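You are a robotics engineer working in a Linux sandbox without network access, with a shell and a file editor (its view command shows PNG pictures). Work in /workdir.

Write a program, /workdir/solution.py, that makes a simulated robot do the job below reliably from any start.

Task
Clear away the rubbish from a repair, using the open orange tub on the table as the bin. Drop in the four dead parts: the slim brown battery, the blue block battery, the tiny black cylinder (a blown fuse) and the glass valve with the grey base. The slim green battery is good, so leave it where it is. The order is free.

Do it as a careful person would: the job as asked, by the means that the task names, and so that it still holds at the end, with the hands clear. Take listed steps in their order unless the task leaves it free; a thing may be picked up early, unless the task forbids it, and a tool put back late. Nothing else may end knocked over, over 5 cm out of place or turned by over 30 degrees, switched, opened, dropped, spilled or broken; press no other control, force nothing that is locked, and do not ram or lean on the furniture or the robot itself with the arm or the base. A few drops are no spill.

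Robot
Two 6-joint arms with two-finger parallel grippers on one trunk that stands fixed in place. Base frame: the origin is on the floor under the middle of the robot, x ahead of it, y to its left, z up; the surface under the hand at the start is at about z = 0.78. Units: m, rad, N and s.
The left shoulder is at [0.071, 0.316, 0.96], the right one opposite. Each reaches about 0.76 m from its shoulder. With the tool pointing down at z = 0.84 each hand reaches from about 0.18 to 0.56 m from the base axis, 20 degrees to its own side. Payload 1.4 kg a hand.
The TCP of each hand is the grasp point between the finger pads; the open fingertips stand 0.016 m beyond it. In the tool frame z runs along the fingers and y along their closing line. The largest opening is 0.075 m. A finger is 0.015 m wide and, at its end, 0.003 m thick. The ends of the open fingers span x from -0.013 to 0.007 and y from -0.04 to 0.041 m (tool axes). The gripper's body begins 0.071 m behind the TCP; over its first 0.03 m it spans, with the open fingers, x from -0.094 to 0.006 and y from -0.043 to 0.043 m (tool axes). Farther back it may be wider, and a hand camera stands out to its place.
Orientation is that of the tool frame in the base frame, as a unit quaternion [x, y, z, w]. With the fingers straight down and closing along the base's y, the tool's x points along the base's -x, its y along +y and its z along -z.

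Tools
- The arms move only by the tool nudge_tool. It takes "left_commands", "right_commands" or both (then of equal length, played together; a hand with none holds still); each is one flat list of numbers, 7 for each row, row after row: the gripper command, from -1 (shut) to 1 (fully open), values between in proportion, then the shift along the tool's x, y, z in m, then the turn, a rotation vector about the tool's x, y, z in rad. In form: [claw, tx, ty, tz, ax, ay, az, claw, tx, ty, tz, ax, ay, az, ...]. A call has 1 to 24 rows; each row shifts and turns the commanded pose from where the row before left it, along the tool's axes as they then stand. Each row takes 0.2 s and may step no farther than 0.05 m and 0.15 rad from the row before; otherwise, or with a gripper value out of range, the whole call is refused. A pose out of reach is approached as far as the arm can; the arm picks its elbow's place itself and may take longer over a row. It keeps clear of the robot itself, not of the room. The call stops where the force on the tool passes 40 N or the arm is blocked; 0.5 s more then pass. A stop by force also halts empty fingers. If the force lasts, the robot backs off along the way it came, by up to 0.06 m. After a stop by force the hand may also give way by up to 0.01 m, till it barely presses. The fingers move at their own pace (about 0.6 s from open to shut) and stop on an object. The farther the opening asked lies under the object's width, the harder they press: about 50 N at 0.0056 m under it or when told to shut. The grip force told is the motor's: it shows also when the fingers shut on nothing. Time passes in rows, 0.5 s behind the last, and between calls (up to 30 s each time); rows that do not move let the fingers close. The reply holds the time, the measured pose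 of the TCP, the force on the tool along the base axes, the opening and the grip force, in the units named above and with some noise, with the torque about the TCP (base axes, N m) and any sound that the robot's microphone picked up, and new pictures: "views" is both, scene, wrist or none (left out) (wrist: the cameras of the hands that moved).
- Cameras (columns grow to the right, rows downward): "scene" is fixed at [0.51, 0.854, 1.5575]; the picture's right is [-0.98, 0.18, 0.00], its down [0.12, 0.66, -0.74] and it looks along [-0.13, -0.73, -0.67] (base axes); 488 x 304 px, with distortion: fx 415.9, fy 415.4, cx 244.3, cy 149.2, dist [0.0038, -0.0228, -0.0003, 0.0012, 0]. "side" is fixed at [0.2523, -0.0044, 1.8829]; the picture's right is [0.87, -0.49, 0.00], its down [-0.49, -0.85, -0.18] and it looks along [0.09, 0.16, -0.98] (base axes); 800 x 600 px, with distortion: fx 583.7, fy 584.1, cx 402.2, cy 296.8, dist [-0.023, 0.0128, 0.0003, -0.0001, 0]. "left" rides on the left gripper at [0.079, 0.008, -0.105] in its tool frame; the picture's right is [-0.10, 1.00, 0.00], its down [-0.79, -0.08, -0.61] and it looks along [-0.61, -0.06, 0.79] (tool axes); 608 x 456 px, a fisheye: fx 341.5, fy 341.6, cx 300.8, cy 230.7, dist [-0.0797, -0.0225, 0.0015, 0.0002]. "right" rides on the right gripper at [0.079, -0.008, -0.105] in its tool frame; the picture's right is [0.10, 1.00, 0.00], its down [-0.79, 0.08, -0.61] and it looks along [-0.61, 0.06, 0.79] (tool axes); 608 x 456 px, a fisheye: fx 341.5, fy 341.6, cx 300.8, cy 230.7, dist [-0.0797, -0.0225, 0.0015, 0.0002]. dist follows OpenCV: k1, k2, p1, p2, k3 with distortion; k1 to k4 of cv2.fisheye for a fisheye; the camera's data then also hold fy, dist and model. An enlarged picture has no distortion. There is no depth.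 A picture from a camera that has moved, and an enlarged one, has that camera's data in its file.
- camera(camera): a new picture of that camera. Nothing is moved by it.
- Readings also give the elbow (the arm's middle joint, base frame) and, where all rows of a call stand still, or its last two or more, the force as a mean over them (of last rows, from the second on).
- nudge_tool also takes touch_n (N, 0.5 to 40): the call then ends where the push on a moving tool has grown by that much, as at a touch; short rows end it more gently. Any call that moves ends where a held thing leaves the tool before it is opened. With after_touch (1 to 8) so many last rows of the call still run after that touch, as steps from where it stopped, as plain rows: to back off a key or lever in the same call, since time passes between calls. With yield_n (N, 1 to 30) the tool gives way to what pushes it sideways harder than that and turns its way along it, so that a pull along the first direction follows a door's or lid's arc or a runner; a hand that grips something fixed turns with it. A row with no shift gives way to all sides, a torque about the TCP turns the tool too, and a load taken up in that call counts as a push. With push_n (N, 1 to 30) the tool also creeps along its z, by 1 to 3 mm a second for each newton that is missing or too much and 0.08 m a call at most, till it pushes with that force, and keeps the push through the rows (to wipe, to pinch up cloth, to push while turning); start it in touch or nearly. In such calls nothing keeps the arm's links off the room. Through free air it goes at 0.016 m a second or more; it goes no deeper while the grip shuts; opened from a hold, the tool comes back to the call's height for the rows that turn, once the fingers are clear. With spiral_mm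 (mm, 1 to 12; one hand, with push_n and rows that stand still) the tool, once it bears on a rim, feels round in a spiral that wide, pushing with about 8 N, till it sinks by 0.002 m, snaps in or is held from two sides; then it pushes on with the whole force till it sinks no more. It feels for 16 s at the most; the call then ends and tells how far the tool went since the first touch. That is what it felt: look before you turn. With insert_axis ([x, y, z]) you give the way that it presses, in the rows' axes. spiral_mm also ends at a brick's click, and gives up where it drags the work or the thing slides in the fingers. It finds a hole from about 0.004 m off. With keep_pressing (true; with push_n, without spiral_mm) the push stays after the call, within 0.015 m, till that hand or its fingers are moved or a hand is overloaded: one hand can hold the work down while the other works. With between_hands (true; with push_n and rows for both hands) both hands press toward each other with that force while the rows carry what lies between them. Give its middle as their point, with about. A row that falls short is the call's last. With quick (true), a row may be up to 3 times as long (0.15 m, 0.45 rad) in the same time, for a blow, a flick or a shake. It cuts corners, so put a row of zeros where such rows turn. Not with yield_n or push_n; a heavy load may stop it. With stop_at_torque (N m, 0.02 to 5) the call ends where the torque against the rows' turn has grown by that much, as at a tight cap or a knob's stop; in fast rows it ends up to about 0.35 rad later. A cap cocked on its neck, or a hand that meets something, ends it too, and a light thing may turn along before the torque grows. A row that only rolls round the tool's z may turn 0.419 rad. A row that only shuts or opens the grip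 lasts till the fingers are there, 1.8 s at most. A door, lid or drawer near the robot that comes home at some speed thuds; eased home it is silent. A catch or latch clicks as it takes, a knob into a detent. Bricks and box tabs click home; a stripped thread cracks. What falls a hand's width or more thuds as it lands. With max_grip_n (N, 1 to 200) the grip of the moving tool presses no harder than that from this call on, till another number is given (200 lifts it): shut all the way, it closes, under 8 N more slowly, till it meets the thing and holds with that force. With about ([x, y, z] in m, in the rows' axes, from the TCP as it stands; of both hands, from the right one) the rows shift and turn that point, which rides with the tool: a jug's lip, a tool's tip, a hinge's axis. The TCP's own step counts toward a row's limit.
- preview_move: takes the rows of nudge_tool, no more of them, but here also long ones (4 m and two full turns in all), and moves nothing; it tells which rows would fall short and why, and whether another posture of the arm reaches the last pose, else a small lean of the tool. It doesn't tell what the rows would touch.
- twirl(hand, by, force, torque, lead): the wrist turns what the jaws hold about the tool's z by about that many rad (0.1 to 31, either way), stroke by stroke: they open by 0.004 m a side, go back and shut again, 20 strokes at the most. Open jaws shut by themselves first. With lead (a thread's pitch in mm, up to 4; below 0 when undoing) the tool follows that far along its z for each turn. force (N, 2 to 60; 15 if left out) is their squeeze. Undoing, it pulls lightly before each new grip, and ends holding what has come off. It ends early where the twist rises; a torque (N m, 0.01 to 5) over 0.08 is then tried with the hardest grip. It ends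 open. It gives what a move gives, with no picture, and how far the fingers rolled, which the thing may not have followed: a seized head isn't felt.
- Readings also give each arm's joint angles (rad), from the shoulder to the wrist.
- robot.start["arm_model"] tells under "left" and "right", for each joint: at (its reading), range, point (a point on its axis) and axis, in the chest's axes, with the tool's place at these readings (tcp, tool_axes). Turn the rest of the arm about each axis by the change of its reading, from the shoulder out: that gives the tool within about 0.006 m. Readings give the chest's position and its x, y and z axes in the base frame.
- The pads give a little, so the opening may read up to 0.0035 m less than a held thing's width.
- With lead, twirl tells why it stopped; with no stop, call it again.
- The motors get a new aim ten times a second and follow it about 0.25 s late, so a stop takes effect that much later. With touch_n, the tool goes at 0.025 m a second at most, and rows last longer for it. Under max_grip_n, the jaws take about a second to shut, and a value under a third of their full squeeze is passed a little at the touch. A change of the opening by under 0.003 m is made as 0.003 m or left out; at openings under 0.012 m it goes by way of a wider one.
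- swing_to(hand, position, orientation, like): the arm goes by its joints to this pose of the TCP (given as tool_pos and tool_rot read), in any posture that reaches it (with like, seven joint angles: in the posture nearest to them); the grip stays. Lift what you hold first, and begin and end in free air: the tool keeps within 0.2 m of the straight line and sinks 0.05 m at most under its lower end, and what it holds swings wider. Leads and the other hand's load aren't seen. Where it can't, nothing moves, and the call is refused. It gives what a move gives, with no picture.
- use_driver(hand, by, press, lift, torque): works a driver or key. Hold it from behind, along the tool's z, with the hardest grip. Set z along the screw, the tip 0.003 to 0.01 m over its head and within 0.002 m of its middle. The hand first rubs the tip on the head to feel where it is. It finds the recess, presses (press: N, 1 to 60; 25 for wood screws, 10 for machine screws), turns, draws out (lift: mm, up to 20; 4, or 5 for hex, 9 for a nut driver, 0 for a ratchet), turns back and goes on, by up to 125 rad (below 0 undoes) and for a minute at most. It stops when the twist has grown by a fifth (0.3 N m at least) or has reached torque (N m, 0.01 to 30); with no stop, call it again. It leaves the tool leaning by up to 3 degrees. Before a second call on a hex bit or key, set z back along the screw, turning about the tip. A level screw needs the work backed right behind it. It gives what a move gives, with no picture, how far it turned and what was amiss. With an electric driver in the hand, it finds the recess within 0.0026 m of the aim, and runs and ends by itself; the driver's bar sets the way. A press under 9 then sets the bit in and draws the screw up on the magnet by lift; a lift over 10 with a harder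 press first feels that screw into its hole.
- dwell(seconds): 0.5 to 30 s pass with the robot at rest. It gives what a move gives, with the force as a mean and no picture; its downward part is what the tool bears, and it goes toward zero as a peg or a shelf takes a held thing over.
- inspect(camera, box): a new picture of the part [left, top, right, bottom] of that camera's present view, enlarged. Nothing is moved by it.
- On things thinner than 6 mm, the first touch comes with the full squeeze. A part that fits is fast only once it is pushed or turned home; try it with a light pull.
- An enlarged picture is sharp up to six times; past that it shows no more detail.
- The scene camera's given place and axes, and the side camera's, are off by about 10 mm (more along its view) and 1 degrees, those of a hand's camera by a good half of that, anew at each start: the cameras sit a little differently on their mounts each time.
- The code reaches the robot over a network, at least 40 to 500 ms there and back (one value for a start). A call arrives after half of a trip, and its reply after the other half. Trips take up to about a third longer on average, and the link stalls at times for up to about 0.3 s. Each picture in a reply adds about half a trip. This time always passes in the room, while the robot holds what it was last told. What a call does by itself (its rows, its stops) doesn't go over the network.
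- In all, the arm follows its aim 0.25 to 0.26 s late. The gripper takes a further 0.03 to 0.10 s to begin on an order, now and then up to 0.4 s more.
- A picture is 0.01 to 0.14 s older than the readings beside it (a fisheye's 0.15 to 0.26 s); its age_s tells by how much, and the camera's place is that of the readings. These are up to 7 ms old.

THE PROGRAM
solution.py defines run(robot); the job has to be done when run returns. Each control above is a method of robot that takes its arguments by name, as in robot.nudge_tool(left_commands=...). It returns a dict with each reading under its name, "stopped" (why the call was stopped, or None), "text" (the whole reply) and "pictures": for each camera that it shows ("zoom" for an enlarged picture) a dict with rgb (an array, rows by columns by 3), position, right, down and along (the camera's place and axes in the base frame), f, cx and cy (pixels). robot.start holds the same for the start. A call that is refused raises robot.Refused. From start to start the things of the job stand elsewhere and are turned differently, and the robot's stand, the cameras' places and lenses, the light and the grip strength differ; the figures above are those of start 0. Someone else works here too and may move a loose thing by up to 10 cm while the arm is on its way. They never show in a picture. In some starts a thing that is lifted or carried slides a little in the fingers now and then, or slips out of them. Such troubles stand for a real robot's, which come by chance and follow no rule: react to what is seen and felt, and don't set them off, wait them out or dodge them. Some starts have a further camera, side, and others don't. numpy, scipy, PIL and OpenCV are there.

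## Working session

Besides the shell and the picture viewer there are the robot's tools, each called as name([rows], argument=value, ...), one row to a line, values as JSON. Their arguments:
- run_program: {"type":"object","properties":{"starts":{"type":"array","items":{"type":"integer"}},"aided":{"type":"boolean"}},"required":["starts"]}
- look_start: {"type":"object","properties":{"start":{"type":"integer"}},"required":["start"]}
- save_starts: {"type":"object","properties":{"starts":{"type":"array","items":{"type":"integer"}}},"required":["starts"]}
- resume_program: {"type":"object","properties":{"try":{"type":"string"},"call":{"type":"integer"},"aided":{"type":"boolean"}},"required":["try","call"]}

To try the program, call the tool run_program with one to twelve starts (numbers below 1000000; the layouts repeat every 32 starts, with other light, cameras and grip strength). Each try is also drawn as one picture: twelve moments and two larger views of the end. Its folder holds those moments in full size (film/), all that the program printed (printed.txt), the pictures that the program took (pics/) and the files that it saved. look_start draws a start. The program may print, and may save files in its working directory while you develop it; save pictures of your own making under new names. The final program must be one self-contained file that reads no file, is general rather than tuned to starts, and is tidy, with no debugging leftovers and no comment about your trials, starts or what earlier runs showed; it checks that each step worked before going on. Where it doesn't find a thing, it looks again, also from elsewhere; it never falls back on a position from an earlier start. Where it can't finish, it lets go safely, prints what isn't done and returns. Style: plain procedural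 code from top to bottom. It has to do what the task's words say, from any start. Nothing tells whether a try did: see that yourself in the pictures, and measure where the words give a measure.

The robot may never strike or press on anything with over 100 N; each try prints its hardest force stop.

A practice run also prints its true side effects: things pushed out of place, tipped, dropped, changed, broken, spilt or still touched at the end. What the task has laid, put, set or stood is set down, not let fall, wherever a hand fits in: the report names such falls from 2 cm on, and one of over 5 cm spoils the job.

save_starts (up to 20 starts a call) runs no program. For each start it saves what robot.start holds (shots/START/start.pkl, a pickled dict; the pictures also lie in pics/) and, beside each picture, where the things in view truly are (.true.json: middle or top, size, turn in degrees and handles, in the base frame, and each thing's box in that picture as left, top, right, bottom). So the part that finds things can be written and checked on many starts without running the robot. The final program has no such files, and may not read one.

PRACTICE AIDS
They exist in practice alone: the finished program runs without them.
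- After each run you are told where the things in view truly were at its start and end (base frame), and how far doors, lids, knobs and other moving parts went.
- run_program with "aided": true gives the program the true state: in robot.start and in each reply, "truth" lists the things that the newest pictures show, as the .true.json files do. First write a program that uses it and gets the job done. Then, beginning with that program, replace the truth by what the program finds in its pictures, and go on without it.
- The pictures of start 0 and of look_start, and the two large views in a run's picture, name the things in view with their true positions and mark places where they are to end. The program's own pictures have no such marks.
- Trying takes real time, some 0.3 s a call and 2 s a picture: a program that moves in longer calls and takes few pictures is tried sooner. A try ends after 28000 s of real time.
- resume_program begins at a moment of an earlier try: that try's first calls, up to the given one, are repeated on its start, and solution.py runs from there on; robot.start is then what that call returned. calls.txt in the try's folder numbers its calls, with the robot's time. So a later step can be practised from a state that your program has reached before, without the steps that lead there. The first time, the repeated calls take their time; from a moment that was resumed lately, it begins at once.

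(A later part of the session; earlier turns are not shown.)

```bash
cd /workdir && cat src/6_*.py; cat dev/wrap.py dev/build.py dev/ev7.py dev/plan1.py dev/base.py
```

```text
# ---------------------------------------------------------------- handling

TRIES = 10


def rest(job, hand, seconds, **options):
    nudge(job, hand, np.zeros((round(seconds / 0.2), 6)), **options)


def pass_above(job, hand, joints):
    """Rise well over the table, swing round and come down to these joint readings."""
    now = joints_for(hand, *read_pose(job, hand))
    if abs(now - joints).max() > 0.1:
        for station in ([now[0], *PARKED[1:]], [joints[0], *PARKED[1:]], joints):
            travel(job, hand, station)


def park(job, hand):
    pass_above(job, hand, own_side(hand, PARKED))


def load_points(job):
    place, axes = true_pose(job, job.load.hand)
    return place + job.load.points @ axes.T


def note_landing(job):
    """The load has left the fingers. If that was over the tub, it now lies in there."""
    points = load_points(job) - job.things[TUB].centre
    if np.linalg.norm(points.mean(0)[:2]) < 0.04:
        job.done.append(job.load.name)
        points[:, 2] = SHAPES[TUB][:, 2].min() + 0.006 + np.ptp(SHAPES[job.load.name][:, 2])
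        job.rubbish.append(points)
    job.load = None


def holding(job):
    """Whether the load is still between the fingers."""
    if job.load:
        rest(job, job.load.hand, 0.6)
        if job.readings[job.load.hand + '_grip_width'] < 0.006:
            print(f'The {job.load.name} slipped out of the fingers.')
            note_landing(job)
    return job.load is not None


def approach(job, plan, stage):
    """Go to one of a plan's places and correct by what is seen there. Gives 'there', 'unseen', 'moved' or 'stopped'."""
    for attempt in range(3):
        move = creep if stage == 2 and attempt == 0 else settle
        if not move(job, plan.hand, plan.places[stage], plan.axes):
            return 'stopped'
        seen = look(job, plan.hand, plan.aim)
        if plan.aim:
            if not seen:
                return 'unseen'
            if job.things[plan.aim.name] is not plan.aim:
                return 'moved'
            plan.places, plan.anchor = plan.places + plan.aim.centre - plan.anchor, plan.aim.centre.copy()
        if np.linalg.norm(true_pose(job, plan.hand)[0] - plan.places[stage]) < 0.004:
            break
    return 'there'


def come_to_part(job, grip):
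    """Bring the open fingers round a part. They go down only as long as it is seen in its place."""
    for stage in range(3):
        outcome = approach(job, grip, stage)
        if outcome in ('moved', 'stopped') or (outcome == 'unseen' and stage < 2):
            return outcome
        if stage < 2 and not way_is_free(relief(job, 0.001, without=grip.name), grip):
            return 'moved'
    return 'there'


def take(job, grip):
    """Grip a part and lift it. Gives 'held', or what came between."""
    hand = grip.hand
    job.openings[hand] = grip.opening
    pass_above(job, hand, readings_for(job, hand, grip.places[0], grip.axes))
    outcome = come_to_part(job, grip)
    if outcome == 'there':
        job.openings[hand] = 0
        rest(job, hand, 2.0, max_grip_n=SQUEEZE[grip.name])
        if abs(job.readings[hand + '_grip_width'] - grip.width) < 0.006:
            place, axes = true_pose(job, hand)
            grip.points = (points_of(job.things.pop(grip.name)) - place) @ axes
            grip.points[:, 1] -= grip.points[:, 1].mean()
            job.load = grip
        else:
            outcome, job.openings[hand] = 'missed', grip.opening
            rest(job, hand, 0.8)
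    glide(job, hand, grip.places[0], grip.axes, pace=0.01)
    if job.load:
        outcome = 'held' if holding(job) else 'slipped'
    return outcome


def let_go(job):
    hand = job.load.hand
    job.openings[hand] = job.readings[hand + '_grip_width'] + SLACK
    note_landing(job)
    rest(job, hand, 1.2)


def carry(job, place, axes):
    """Take the load to a pose. True unless stopped."""
    return not travel(job, job.load.hand, readings_for(job, job.load.hand, place, axes), pace=0.02)


def find_tub(job):
    """Look for the tub from farther back, with the load in the hand. True if it was seen."""
    hand = job.load.hand
    for pitch, back, aside in ((0.6, 0.14, 0), (0.3, 0.06, 0), (0.6, 0.22, 0), (0.5, 0.1, 0.2), (0.5, 0.1, -0.2)):
        tub = job.things[TUB]
        outward = bearing(hand, tub.centre) + aside
        distance = np.linalg.norm((tub.centre - shoulder(hand))[:2]) - back
        axes = turn('ZY', outward, -pitch) @ DOWNWARD
        place = shoulder(hand) + distance * np.array([np.cos(outward), np.sin(outward), 0])
        place[2] = TABLE + CARRY + 0.02 - (np.vstack([job.load.outline, job.load.points]) @ axes[2]).min()
        if leeway(job, hand, place, axes) > 0.04:
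            if not carry(job, place, axes):
                return False
            if look(job, hand, tub):
                return True
    return False


def deliver(job, plan, just_seen):
    """Bring the load down as planned and let it go. Gives 'delivered', or what came between."""
    hand = plan.hand
    if not carry(job, plan.places[0], plan.axes):
        return 'stopped'
    for stage in range(2):
        outcome = approach(job, plan, stage)
        if outcome in ('moved', 'stopped') or (outcome == 'unseen' and stage == 1 and not just_seen):
            glide(job, hand, plan.places[0], plan.axes)
            return outcome
    short, high, low = plan.places
    creep(job, hand, low, plan.axes)
    points = load_points(job)
    low_enough = max(plan.bottom + 0.008, TABLE + (0 if not plan.aim else 0.028 if job.load.name == VALVE else 0.04))
    outcome = 'stopped'
    if holding(job) and points[:, 2].min() < low_enough:
        let_go(job)
        outcome = 'delivered'
    elif job.load and plan.aim:
        points[:, 2] = points[:, 2].min()
        job.rubbish.append(points - plan.aim.centre)
    glide(job, hand, high, plan.axes, pace=0.01)
    glide(job, hand, short, plan.axes)
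    return outcome


def put_back(job):
    """Stand the load where it was taken."""
    hand, axes, (hover, near, place) = job.load.hand, job.load.axes, job.load.places
    if carry(job, hover, axes) and settle(job, hand, near, axes):
        creep(job, hand, place, axes)
    let_go(job)
    glide(job, hand, hover, axes, pace=0.01)


def clear_away(job, name):
    """One try at bringing a part into the tub. False if the table has to be looked over again."""
    for _ in range(3):
        grip = choose_grip(job, job.things[name])
        if not grip:
            print(f'No way was found to take the {name}.')
            return True
        for hand in HANDS:
            if hand != grip.hand:
                park(job, hand)
        outcome = take(job, grip)
        print(f'Taking the {name} with the {grip.hand} hand: {outcome}.')
        if outcome != 'moved':
            break
    if outcome != 'held':
        if outcome != 'slipped':
            job.failures.append((name, grip.axes))
        return False
    for _ in range(5):
        plan = plan_delivery(job, grip)
        if not plan:
            break
        outcome = deliver(job, plan, just_seen=outcome == 'unseen')
        print(f'Bringing the {name} to {"the tub" if plan.aim else "the other hand"}: {outcome}.')
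        lost = outcome == 'unseen' and not find_tub(job)
        if not holding(job):
            return outcome == 'delivered' and name in job.done
        if lost:
            break
    put_back(job)
    job.failures.append((name, grip.axes))
    return False


def run(robot):
    job = SimpleNamespace(
        robot=robot, readings=robot.start, mounts={}, openings={hand: WIDEST for hand in HANDS},
        errors={hand: np.zeros(15) for hand in HANDS}, fingertips={hand: [] for hand in HANDS},
        sightings=[], things={}, load=None, rubbish=[], done=[], failures=[])
    for hand in HANDS:
        place, axes = read_pose(job, hand)
        picture = robot.start['pictures'][hand]
        job.mounts[hand] = ((picture['position'] - place) @ axes, axes.T @ camera_axes(picture))
    for hand in HANDS:
        place, axes = read_pose(job, hand)
        glide(job, hand, place + 0.06 * UP, axes, pace=0.03)
        travel(job, hand, own_side(hand, PARKED))

    for tries_left in reversed(range(TRIES + 1)):
        survey(job)
        on_table = [name for name in PARTS if name in job.things]
        job.done = [name for name in job.done if name not in on_table]
        if not on_table or TUB not in job.things or not tries_left:
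            break
        for name in sorted(on_table, key=lambda name: sum(failed == name for failed, _ in job.failures) // 2):
            if not clear_away(job, name):
                break
        for hand in HANDS:
            park(job, hand)

    for name in PARTS:
        if name in job.done:
            print(f'The {name} is in the tub.')
        elif name in job.things:
            print(f'Not done: the {name} is still on the table.')
        else:
            print(f'Not done: the {name} was not put into the tub, and is not to be seen on the table.')


# ======== DEV WRAPPER ========
import pickle,time
np.set_printoptions(precision=3,suppress=True,linewidth=200)
NAME={'dead battery tub':TUB,'tuner':TUNER,'rechargeable cell':GOOD,'9V battery':BLOCK,'fuse carrier':FUSE,'leaked alkaline cell':CELL,'amplifier valve':VALVE}
LOG=[]; TRUTH={}; OUT=open('trace.txt','w'); N=[0]
def say(*a): print('#%d'%N[0],*a,file=OUT,flush=True)
class Spy:
    def __init__(s,r): s.r=r; s.start=r.start; s.note(r.start)
    def note(s,r):
        for t in r.get('truth') or []:
            if t['name'] in NAME and not (t['name']=='fuse carrier' and t['centre'][1]>0.5 and t['centre'][0]>0.6): TRUTH[NAME[t['name']]]=dict(t,call=N[0])
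    def __getattr__(s,n):
        def f(**k):
            r=getattr(s.r,n)(**k); N[0]+=1; s.note(r)
            assert N[0]<620,'too many calls'
            LOG.append(('call',N[0],n,{a:b for a,b in k.items()},{a:b for a,b in r.items() if a!='pictures'}))
            if r.get('stopped'): say('STOP',r['stopped'],{a:b for a,b in k.items() if 'commands' not in a})
            if 'sound' in r.get('text','') or 'thud' in r.get('text',''): say('SOUND',[l for l in r['text'].split('\n') if 'sound' in l or 'thud' in l])
            return r
        return f
def mm(v): return (np.array(v)*1000).round().astype(int).tolist()
def errs(job): return ' '.join('%s%s'%(n[:4],mm(t.centre-TRUTH[n]['centre'])) for n,t in job.things.items() if n in TRUTH)
def snap(job,what):
    import copy
    LOG.append((what,N[0],copy.deepcopy({k:v for k,v in vars(job).items() if k not in('robot','readings')}),{k:v for k,v in job.readings.items() if k!='pictures'},copy.deepcopy(TRUTH)))
_identify,_look,_run,_choose,_into,_rest,_settle,_print=identify,look,run,choose_grip,plan_into_tub,rest,settle,print
def identify(job,S):
    w=_identify(job,S); say('SURVEY',{n[:4]:round(float(v),2) for n,v in w.items()},{n[:4]:t.posture for n,t in job.things.items() if t.posture},errs(job)); snap(job,'survey'); return w
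def look(job,hand,aim=None):
    job.aim=aim and aim.name; snap(job,'prelook'); k=len(job.sightings); before={n:t.centre-true_pose(job,hand)[0] for n,t in job.things.items()}; job.aim=aim and aim.name; r=_look(job,hand,aim)
    say(' look',hand[0],' '.join('%s %.2f d%d %s%s'%(s.name[:4],s.score,1000*np.linalg.norm(s.offset),mm(s.thing.centre-true_pose(job,hand)[0]-before[s.name]),'' if sum(x.thing is s.thing for x in job.sightings)>1 else ' NEW') for s in job.sightings[k:]))
    return r
def choose_grip(job,part):
    t=time.process_time(); g=_choose(job,part)
    say('GRIP',part.name,g and '%s pitch %.0f cost %.1f open %d'%(g.hand,np.degrees(np.arccos(-g.axes[2,2])),g.cost,g.opening*1000),'%.0fs'%(time.process_time()-t)); return g
_deliver,_let_go=deliver,let_go
def deliver(job,p,**k):
    say('DELIVER pitch %.0f bottom %.0f cost %.1f'%(np.degrees(np.arccos(-p.axes[2,2])),(p.bottom-TABLE)*1000,p.cost),p.aim and p.aim.name); r=_deliver(job,p,**k); say('->',r); return r
def let_go(job,*a):
    L=job.load; p,R=true_pose(job,L.hand); pts=p+L.points@R.T
    if TRUTH:
        job.robot.camera(camera=L.hand); t=TRUTH[L.name]; c=p+R@L.points.mean(0)
        say(' release low %d'%(1000*(pts[:,2].min()-TABLE)),'belief-truth',mm(c-t['centre']),'age',N[0]-t['call'],'tub',mm(job.things[TUB].centre-TRUTH[TUB]['centre']),'true z',mm(t['centre'][2]-TABLE))
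    _let_go(job,*a)
def rest(job,hand,s,**k):
    _rest(job,hand,s,**k)
    if k: say(' closed',mm(job.readings[hand+'_grip_width']),job.readings[hand+'_grasp_force'],errs(job))
def settle(job,hand,place,axes,**k):
    n=N[0]; r=_settle(job,hand,place,axes,**k); e=true_pose(job,hand)[0]-place
    if not r or np.linalg.norm(e)>0.004: say(' settle',N[0]-n,mm(e),r)
    return r
_creep=creep
def creep(job,hand,place,axes):
    n=N[0]; r=_creep(job,hand,place,axes); say(' creep',N[0]-n,mm(true_pose(job,hand)[0]-place),r,job.readings[hand+'_wrist_force']); return r
def print(*a,**k):
    _print(*a,**k)
    if not k: say('PRINT',*a)
def run(robot):
    t0=time.time()
    try: _run(Spy(robot))
    finally: say('real %.0f cpu %.0f'%(time.time()-t0,time.process_time())); pickle.dump(LOG,open('log.pkl','wb'))
import sys,glob
s='\n\n\n'.join(open(f).read().strip('\n') for f in sorted(glob.glob('/workdir/src/*.py')))+'\n'
if len(sys.argv)>1: s+=open('/workdir/dev/wrap.py').read()
for f in sys.argv[2:]: s+=open(f).read()
compile(s,'solution.py','exec'); open('/workdir/solution.py','w').write(s); print(len(s.split('\n')),'lines')
from base import *
class Replay:
    def __init__(s,run,st): s.files=[f for f in sorted(glob.glob(run+'/pics/*.png')) if not os.path.basename(f).startswith('000')]; s.st=st
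    def camera(s,camera): return {'pictures':{camera:pic(s.files.pop(0))}}
    def inspect(s,camera,box): return {'pictures':{'zoom':pic(s.files.pop(0))}}
    def nudge_tool(s,**k): return dict(s.st,stopped=None)
SURVEYS=SURVEYS[:1]
import base; base.SURVEYS=SURVEYS
_id=base.identify
def ident(job,S):
    job.all=S; job.w=_id(job,S); return job.w
base.identify=ident
for s in map(int,sys.argv[1:]):
    t0=time.time(); run=f'runs/007_start{s}'; D=pickle.load(open(run+'/truth.pkl','rb')); job=mkjob(run,D['start']); job.robot=Replay(run,D['start'])
    T={NAME[n]:t for n,t in D['truth'].items() if n in NAME}
    survey(job,[TUB]+PARTS)
    print('== start',s,'t %.0f'%(time.time()-t0))
    for n in SHAPES:
        th=job.things.get(n)
        rest=[x for x in job.all if x.name==n and (n not in T or np.linalg.norm((locate(job,x).centre-T[n]['centre'])[:2])>0.04)]
        g,w=elect(rest,0.06)
        print('  %-6s w %.2f'%(n[:6],job.w[n]),'p%d'%th.posture if th else '--',(1000*(th.centre-T[n]['centre'])).round(0) if th and n in T else None,'| false %.2f'%w,g and (g[0].posture,g[0].centre.round(2),[k for k in T if np.linalg.norm((g[0].centre-T[k]['centre'])[:2])<0.04]))
from base import *
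def deg(c): return np.degrees(np.arccos(np.clip(c,-1,1)))
def simulate(job,s):
    job.sightings=[SimpleNamespace(thing=t) for t in job.things.values()]; t0=time.time(); out=[]
    for n in [n for n in PARTS if n in job.things]:
        for again in range(2):
            g=choose_grip(job,job.things[n])
            if not g: out.append(n[:4]+' NO GRIP'); job.things.pop(n); break
            old=job.things.pop(n); r=plan_delivery(job,g); P=r.places[-1]+g.points@r.axes.T
            if not r.aim:
                job.things[n]=resting(n,P.mean(0),old.posture,old.heading+np.arctan2(*(r.axes@g.axes.T)[[1,0],0])); out.append(n[:4]+' RELAY '+g.hand[0]+str(P.mean(0)[:2].round(2))); continue
            P-=job.things[TUB].centre; c=(P.mean(0)[:2]*1000).round().astype(int); P[:,2]=-0.029+np.ptp(SHAPES[n][:,2]); job.rubbish.append(P); job.done.append(n)
            out.append('%s %s g%.0f c%.1f r%.0f/%.0f b%.0f %d,%d%s'%(n[:4],g.hand[0],deg(-g.axes[2,2]),g.cost,deg(-r.axes[2,2]),deg(r.axes[2]@g.axes[2]),(r.bottom-TABLE)*1000,*c,' SHORT!' if leeway(job,g.hand,r.places[0],r.axes)<0 else '')); break
    print(s,' | '.join(out),'%.0fs'%(time.time()-t0),flush=True)
if __name__=='__main__':
  for s in map(int,sys.argv[1:]) if len(sys.argv)>1 else range(32):
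    job=blank(); job.things=layout(s); simulate(job,s)
import sys,time,glob,json,pickle,os; sys.path.insert(0,'dev')
from grid import grid
for f in sorted(glob.glob('src/*.py')): exec(compile(open(f).read(),f,'exec'))
np.set_printoptions(precision=3,suppress=True,linewidth=200)
NAME={'dead battery tub':TUB,'tuner':TUNER,'rechargeable cell':GOOD,'9V battery':BLOCK,'fuse carrier':FUSE,'leaked alkaline cell':CELL,'amplifier valve':VALVE}
def pic(f):
    c={k:np.array(v) if isinstance(v,list) else v for k,v in json.load(open(f[:-3]+'json')).items()}; c['rgb']=cv2.imread(f)[:,:,::-1].copy(); return c
class Fake:
    def camera(s,camera): return {'pictures':{camera:s.p}}
    def inspect(s,camera,box): return {'pictures':{'zoom':s.p}}
def crop(v,body,text,col=(255,255,255),size=150):
    px=project(v,outline(v,body)[0]); c=(px.min(0)+px.max(0))/2; k=size/(np.ptp(px,axis=0).max()*1.3+16)
    M=np.array([[k,0,size/2-k*c[0]],[0,k,size/2-k*c[1]]]); im=cv2.warpAffine(np.clip(v.rgb[:,:,::-1]*1.4,0,255).astype(np.uint8),M,(size,size),flags=cv2.INTER_CUBIC)
    for p in px: cv2.circle(im,tuple((k*(p-c)+size/2).round().astype(int)),0,(0,255,255),-1)
    cv2.putText(im,text,(2,12),0,.45,col); return im
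def blank(): return SimpleNamespace(robot=Fake(),errors={h:np.zeros(15) for h in HANDS},mounts={},load=None,sightings=[],fingertips={h:[] for h in HANDS},things={},rubbish=[],done=[],failures=[],openings={})
def mkjob(run,st):
    job=blank(); job.readings=st
    for h in HANDS:
        c=pic(f'{run}/pics/000_{h}.png'); p,R=read_pose(job,h); job.mounts[h]=((c['position']-p)@R,R.T@camera_axes(c))
    return job
def layout(s):
    th={}
    for f in glob.glob(f'shots/{s}/pics/*.true.json'):
        for t in json.load(open(f))['things']:
            if t['name'] in NAME: th.setdefault(NAME[t['name']],resting(NAME[t['name']],t['centre'],0,np.radians(t['yaw'])))
    return th
```

```bash
cd /workdir && sed -i 's/survey(job,\[TUB\]+PARTS)/survey(job)/' dev/ev7.py && python3 dev/build.py dev && (timeout 560 python3 dev/ev7.py 14 20 6 > dev/e1.txt 2>&1 & timeout 560 python3 dev/ev7.py 22 31 9 21 > dev/e2.txt 2>&1; wait; cat dev/e1.txt dev/e2.txt)
```

```text
1181 lines
== start 14 t 21
  tub    w 3.95 p0 [-20.  -9.   0.] | false 0.37 (0, array([0.66, 0.07, 0.82]), ['tuner'])
  tuner  w 3.86 p0 [ -7. -18.   0.] | false 0.38 (0, array([0.55, 0.23, 0.79]), [])
  green  w 4.07 p0 [-18. -14.  -1.] | false 0.00 []
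  blue b w 3.04 p0 [-16.  -5.   0.] | false 0.00 []
  valve  w 1.23 p0 [-22.  -3.  -1.] | false 0.45 (0, array([ 0.25, -0.21,  0.82]), ['blue block battery'])
  fuse   w 3.31 p0 [-18.  -5.  -0.] | false 0.81 (1, array([ 0.25, -0.22,  0.79]), ['blue block battery'])
  brown  w 3.40 p0 [-14.  -8.  -1.] | false 0.43 (1, array([ 0.38, -0.15,  0.79]), [])
== start 20 t 17
  tub    w 4.55 p0 [-3.  8.  0.] | false 0.80 (0, array([0.44, 0.57, 0.82]), ['tuner'])
  tuner  w 3.83 p0 [-15.   4.   0.] | false 0.27 (0, array([0.97, 0.9 , 0.79]), [])
  green  w 3.44 p0 None | false 3.44 (0, array([0.76, 0.2 , 0.8 ]), [])
  blue b w 3.48 p0 [-4.  8.  0.] | false 0.00 []
  valve  w 1.98 p0 [ 1.  9. -1.] | false 0.14 (1, array([ 0.79, -0.14,  0.8 ]), [])
  fuse   w 4.07 p0 [-1.  7. -0.] | false 0.33 (0, array([0.24, 0.47, 0.79]), [])
  brown  w 2.32 p0 [-7.  8. -1.] | false 0.15 (0, array([ 0.8 , -0.14,  0.8 ]), [])
== start 6 t 18
  tub    w 4.86 p0 [-6. 14.  0.] | false 0.46 (0, array([0.44, 0.59, 0.82]), [])
  tuner  w 3.82 p0 [-23.  11.   0.] | false 0.00 []
  green  w 4.10 p0 [-12.  15.  -1.] | false 0.00 []
  blue b w 2.92 p0 [-13.  11.   0.] | false 0.00 []
  valve  w 2.54 p0 [-1. 12. -1.] | false 0.15 (1, array([ 0.59, -0.09,  0.8 ]), [])
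  fuse   w 4.74 p0 [-3.  8. -0.] | false 0.00 []
  brown  w 2.70 p0 [-11.  15.  -1.] | false 0.38 (1, array([0.65, 0.2 , 0.79]), [])
== start 22 t 20
  tub    w 3.70 p0 [-0. -2.  0.] | false 0.81 (0, array([0.5 , 0.56, 0.82]), ['tuner'])
  tuner  w 3.49 p0 [-4. -5.  0.] | false 0.32 (0, array([0.31, 0.01, 0.79]), [])
  green  w 4.74 p0 [-1. -2. -1.] | false 0.00 []
  blue b w 3.63 p0 [ 0. -2.  0.] | false 0.00 []
  valve  w 2.75 p0 [ 2. -3. -1.] | false 0.00 []
  fuse   w 5.43 p0 [ 2. -4. -0.] | false 0.31 (0, array([ 0.23, -0.4 ,  0.79]), [])
  brown  w 2.02 p0 [-3. -3. -1.] | false 0.59 (0, array([ 0.23, -0.37,  0.8 ]), [])
== start 31 t 21
  tub    w 4.99 p0 [-4. 16.  0.] | false 0.40 (0, array([0.39, 0.48, 0.82]), ['tuner'])
  tuner  w 3.77 p0 [-21.  10.   0.] | false 0.00 []
  green  w 4.07 p0 [-8. 15. -1.] | false 0.00 []
  blue b w 2.09 p0 [-1.  6.  0.] | false 0.00 []
  valve  w 1.26 p0 [ 3. 17. -1.] | false 0.83 (0, array([ 0.27, -0.07,  0.82]), ['blue block battery'])
  fuse   w 4.07 p0 [ 5. 14. -0.] | false 0.31 (0, array([ 0.31, -0.02,  0.79]), ['brown battery'])
  brown  w 2.19 p0 [-4.  8. -1.] | false 0.43 (1, array([ 0.24, -0.1 ,  0.79]), ['blue block battery'])
== start 9 t 19
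  tub    w 4.73 p0 [ -4. -13.   0.] | false 1.38 (0, array([0.42, 0.59, 0.82]), [])
  tuner  w 3.82 p0 [  5. -10.   0.] | false 0.14 (0, array([ 0.63, -0.02,  0.79]), ['tub'])
  green  w 3.45 p0 None | false 3.45 (0, array([0.7 , 0.18, 0.8 ]), [])
  blue b w 3.62 p0 [ -2. -10.   0.] | false 0.00 []
  valve  w 2.68 p0 [ -5. -13.  -1.] | false 0.00 []
  fuse   w 4.76 p0 [ -6. -10.  -0.] | false 0.00 []
  brown  w 2.27 p0 [ -4. -11.  -1.] | false 0.30 (1, array([0.41, 0.48, 0.79]), [])
== start 21 t 19
  tub    w 4.67 p0 [ -5. -14.   0.] | false 0.95 (0, array([0.4 , 0.61, 0.82]), [])
  tuner  w 3.01 p0 [  7. -10.   0.] | false 0.28 (0, array([0.42, 0.63, 0.79]), [])
  green  w 3.39 p0 [  2. -14.  -1.] | false 0.00 []
  blue b w 2.77 p0 [-6. -5.  0.] | false 0.00 []
  valve  w 1.25 p0 [ -8. -14.  -1.] | false 0.27 (0, array([0.29, 0.12, 0.82]), ['blue block battery'])
  fuse   w 4.00 p0 [-5. -8. -0.] | false 0.29 (0, array([ 0.36, -0.29,  0.79]), [])
  brown  w 2.26 p0 [  3. -10.  -1.] | false 0.28 (0, array([ 0.36, -0.29,  0.8 ]), [])
```

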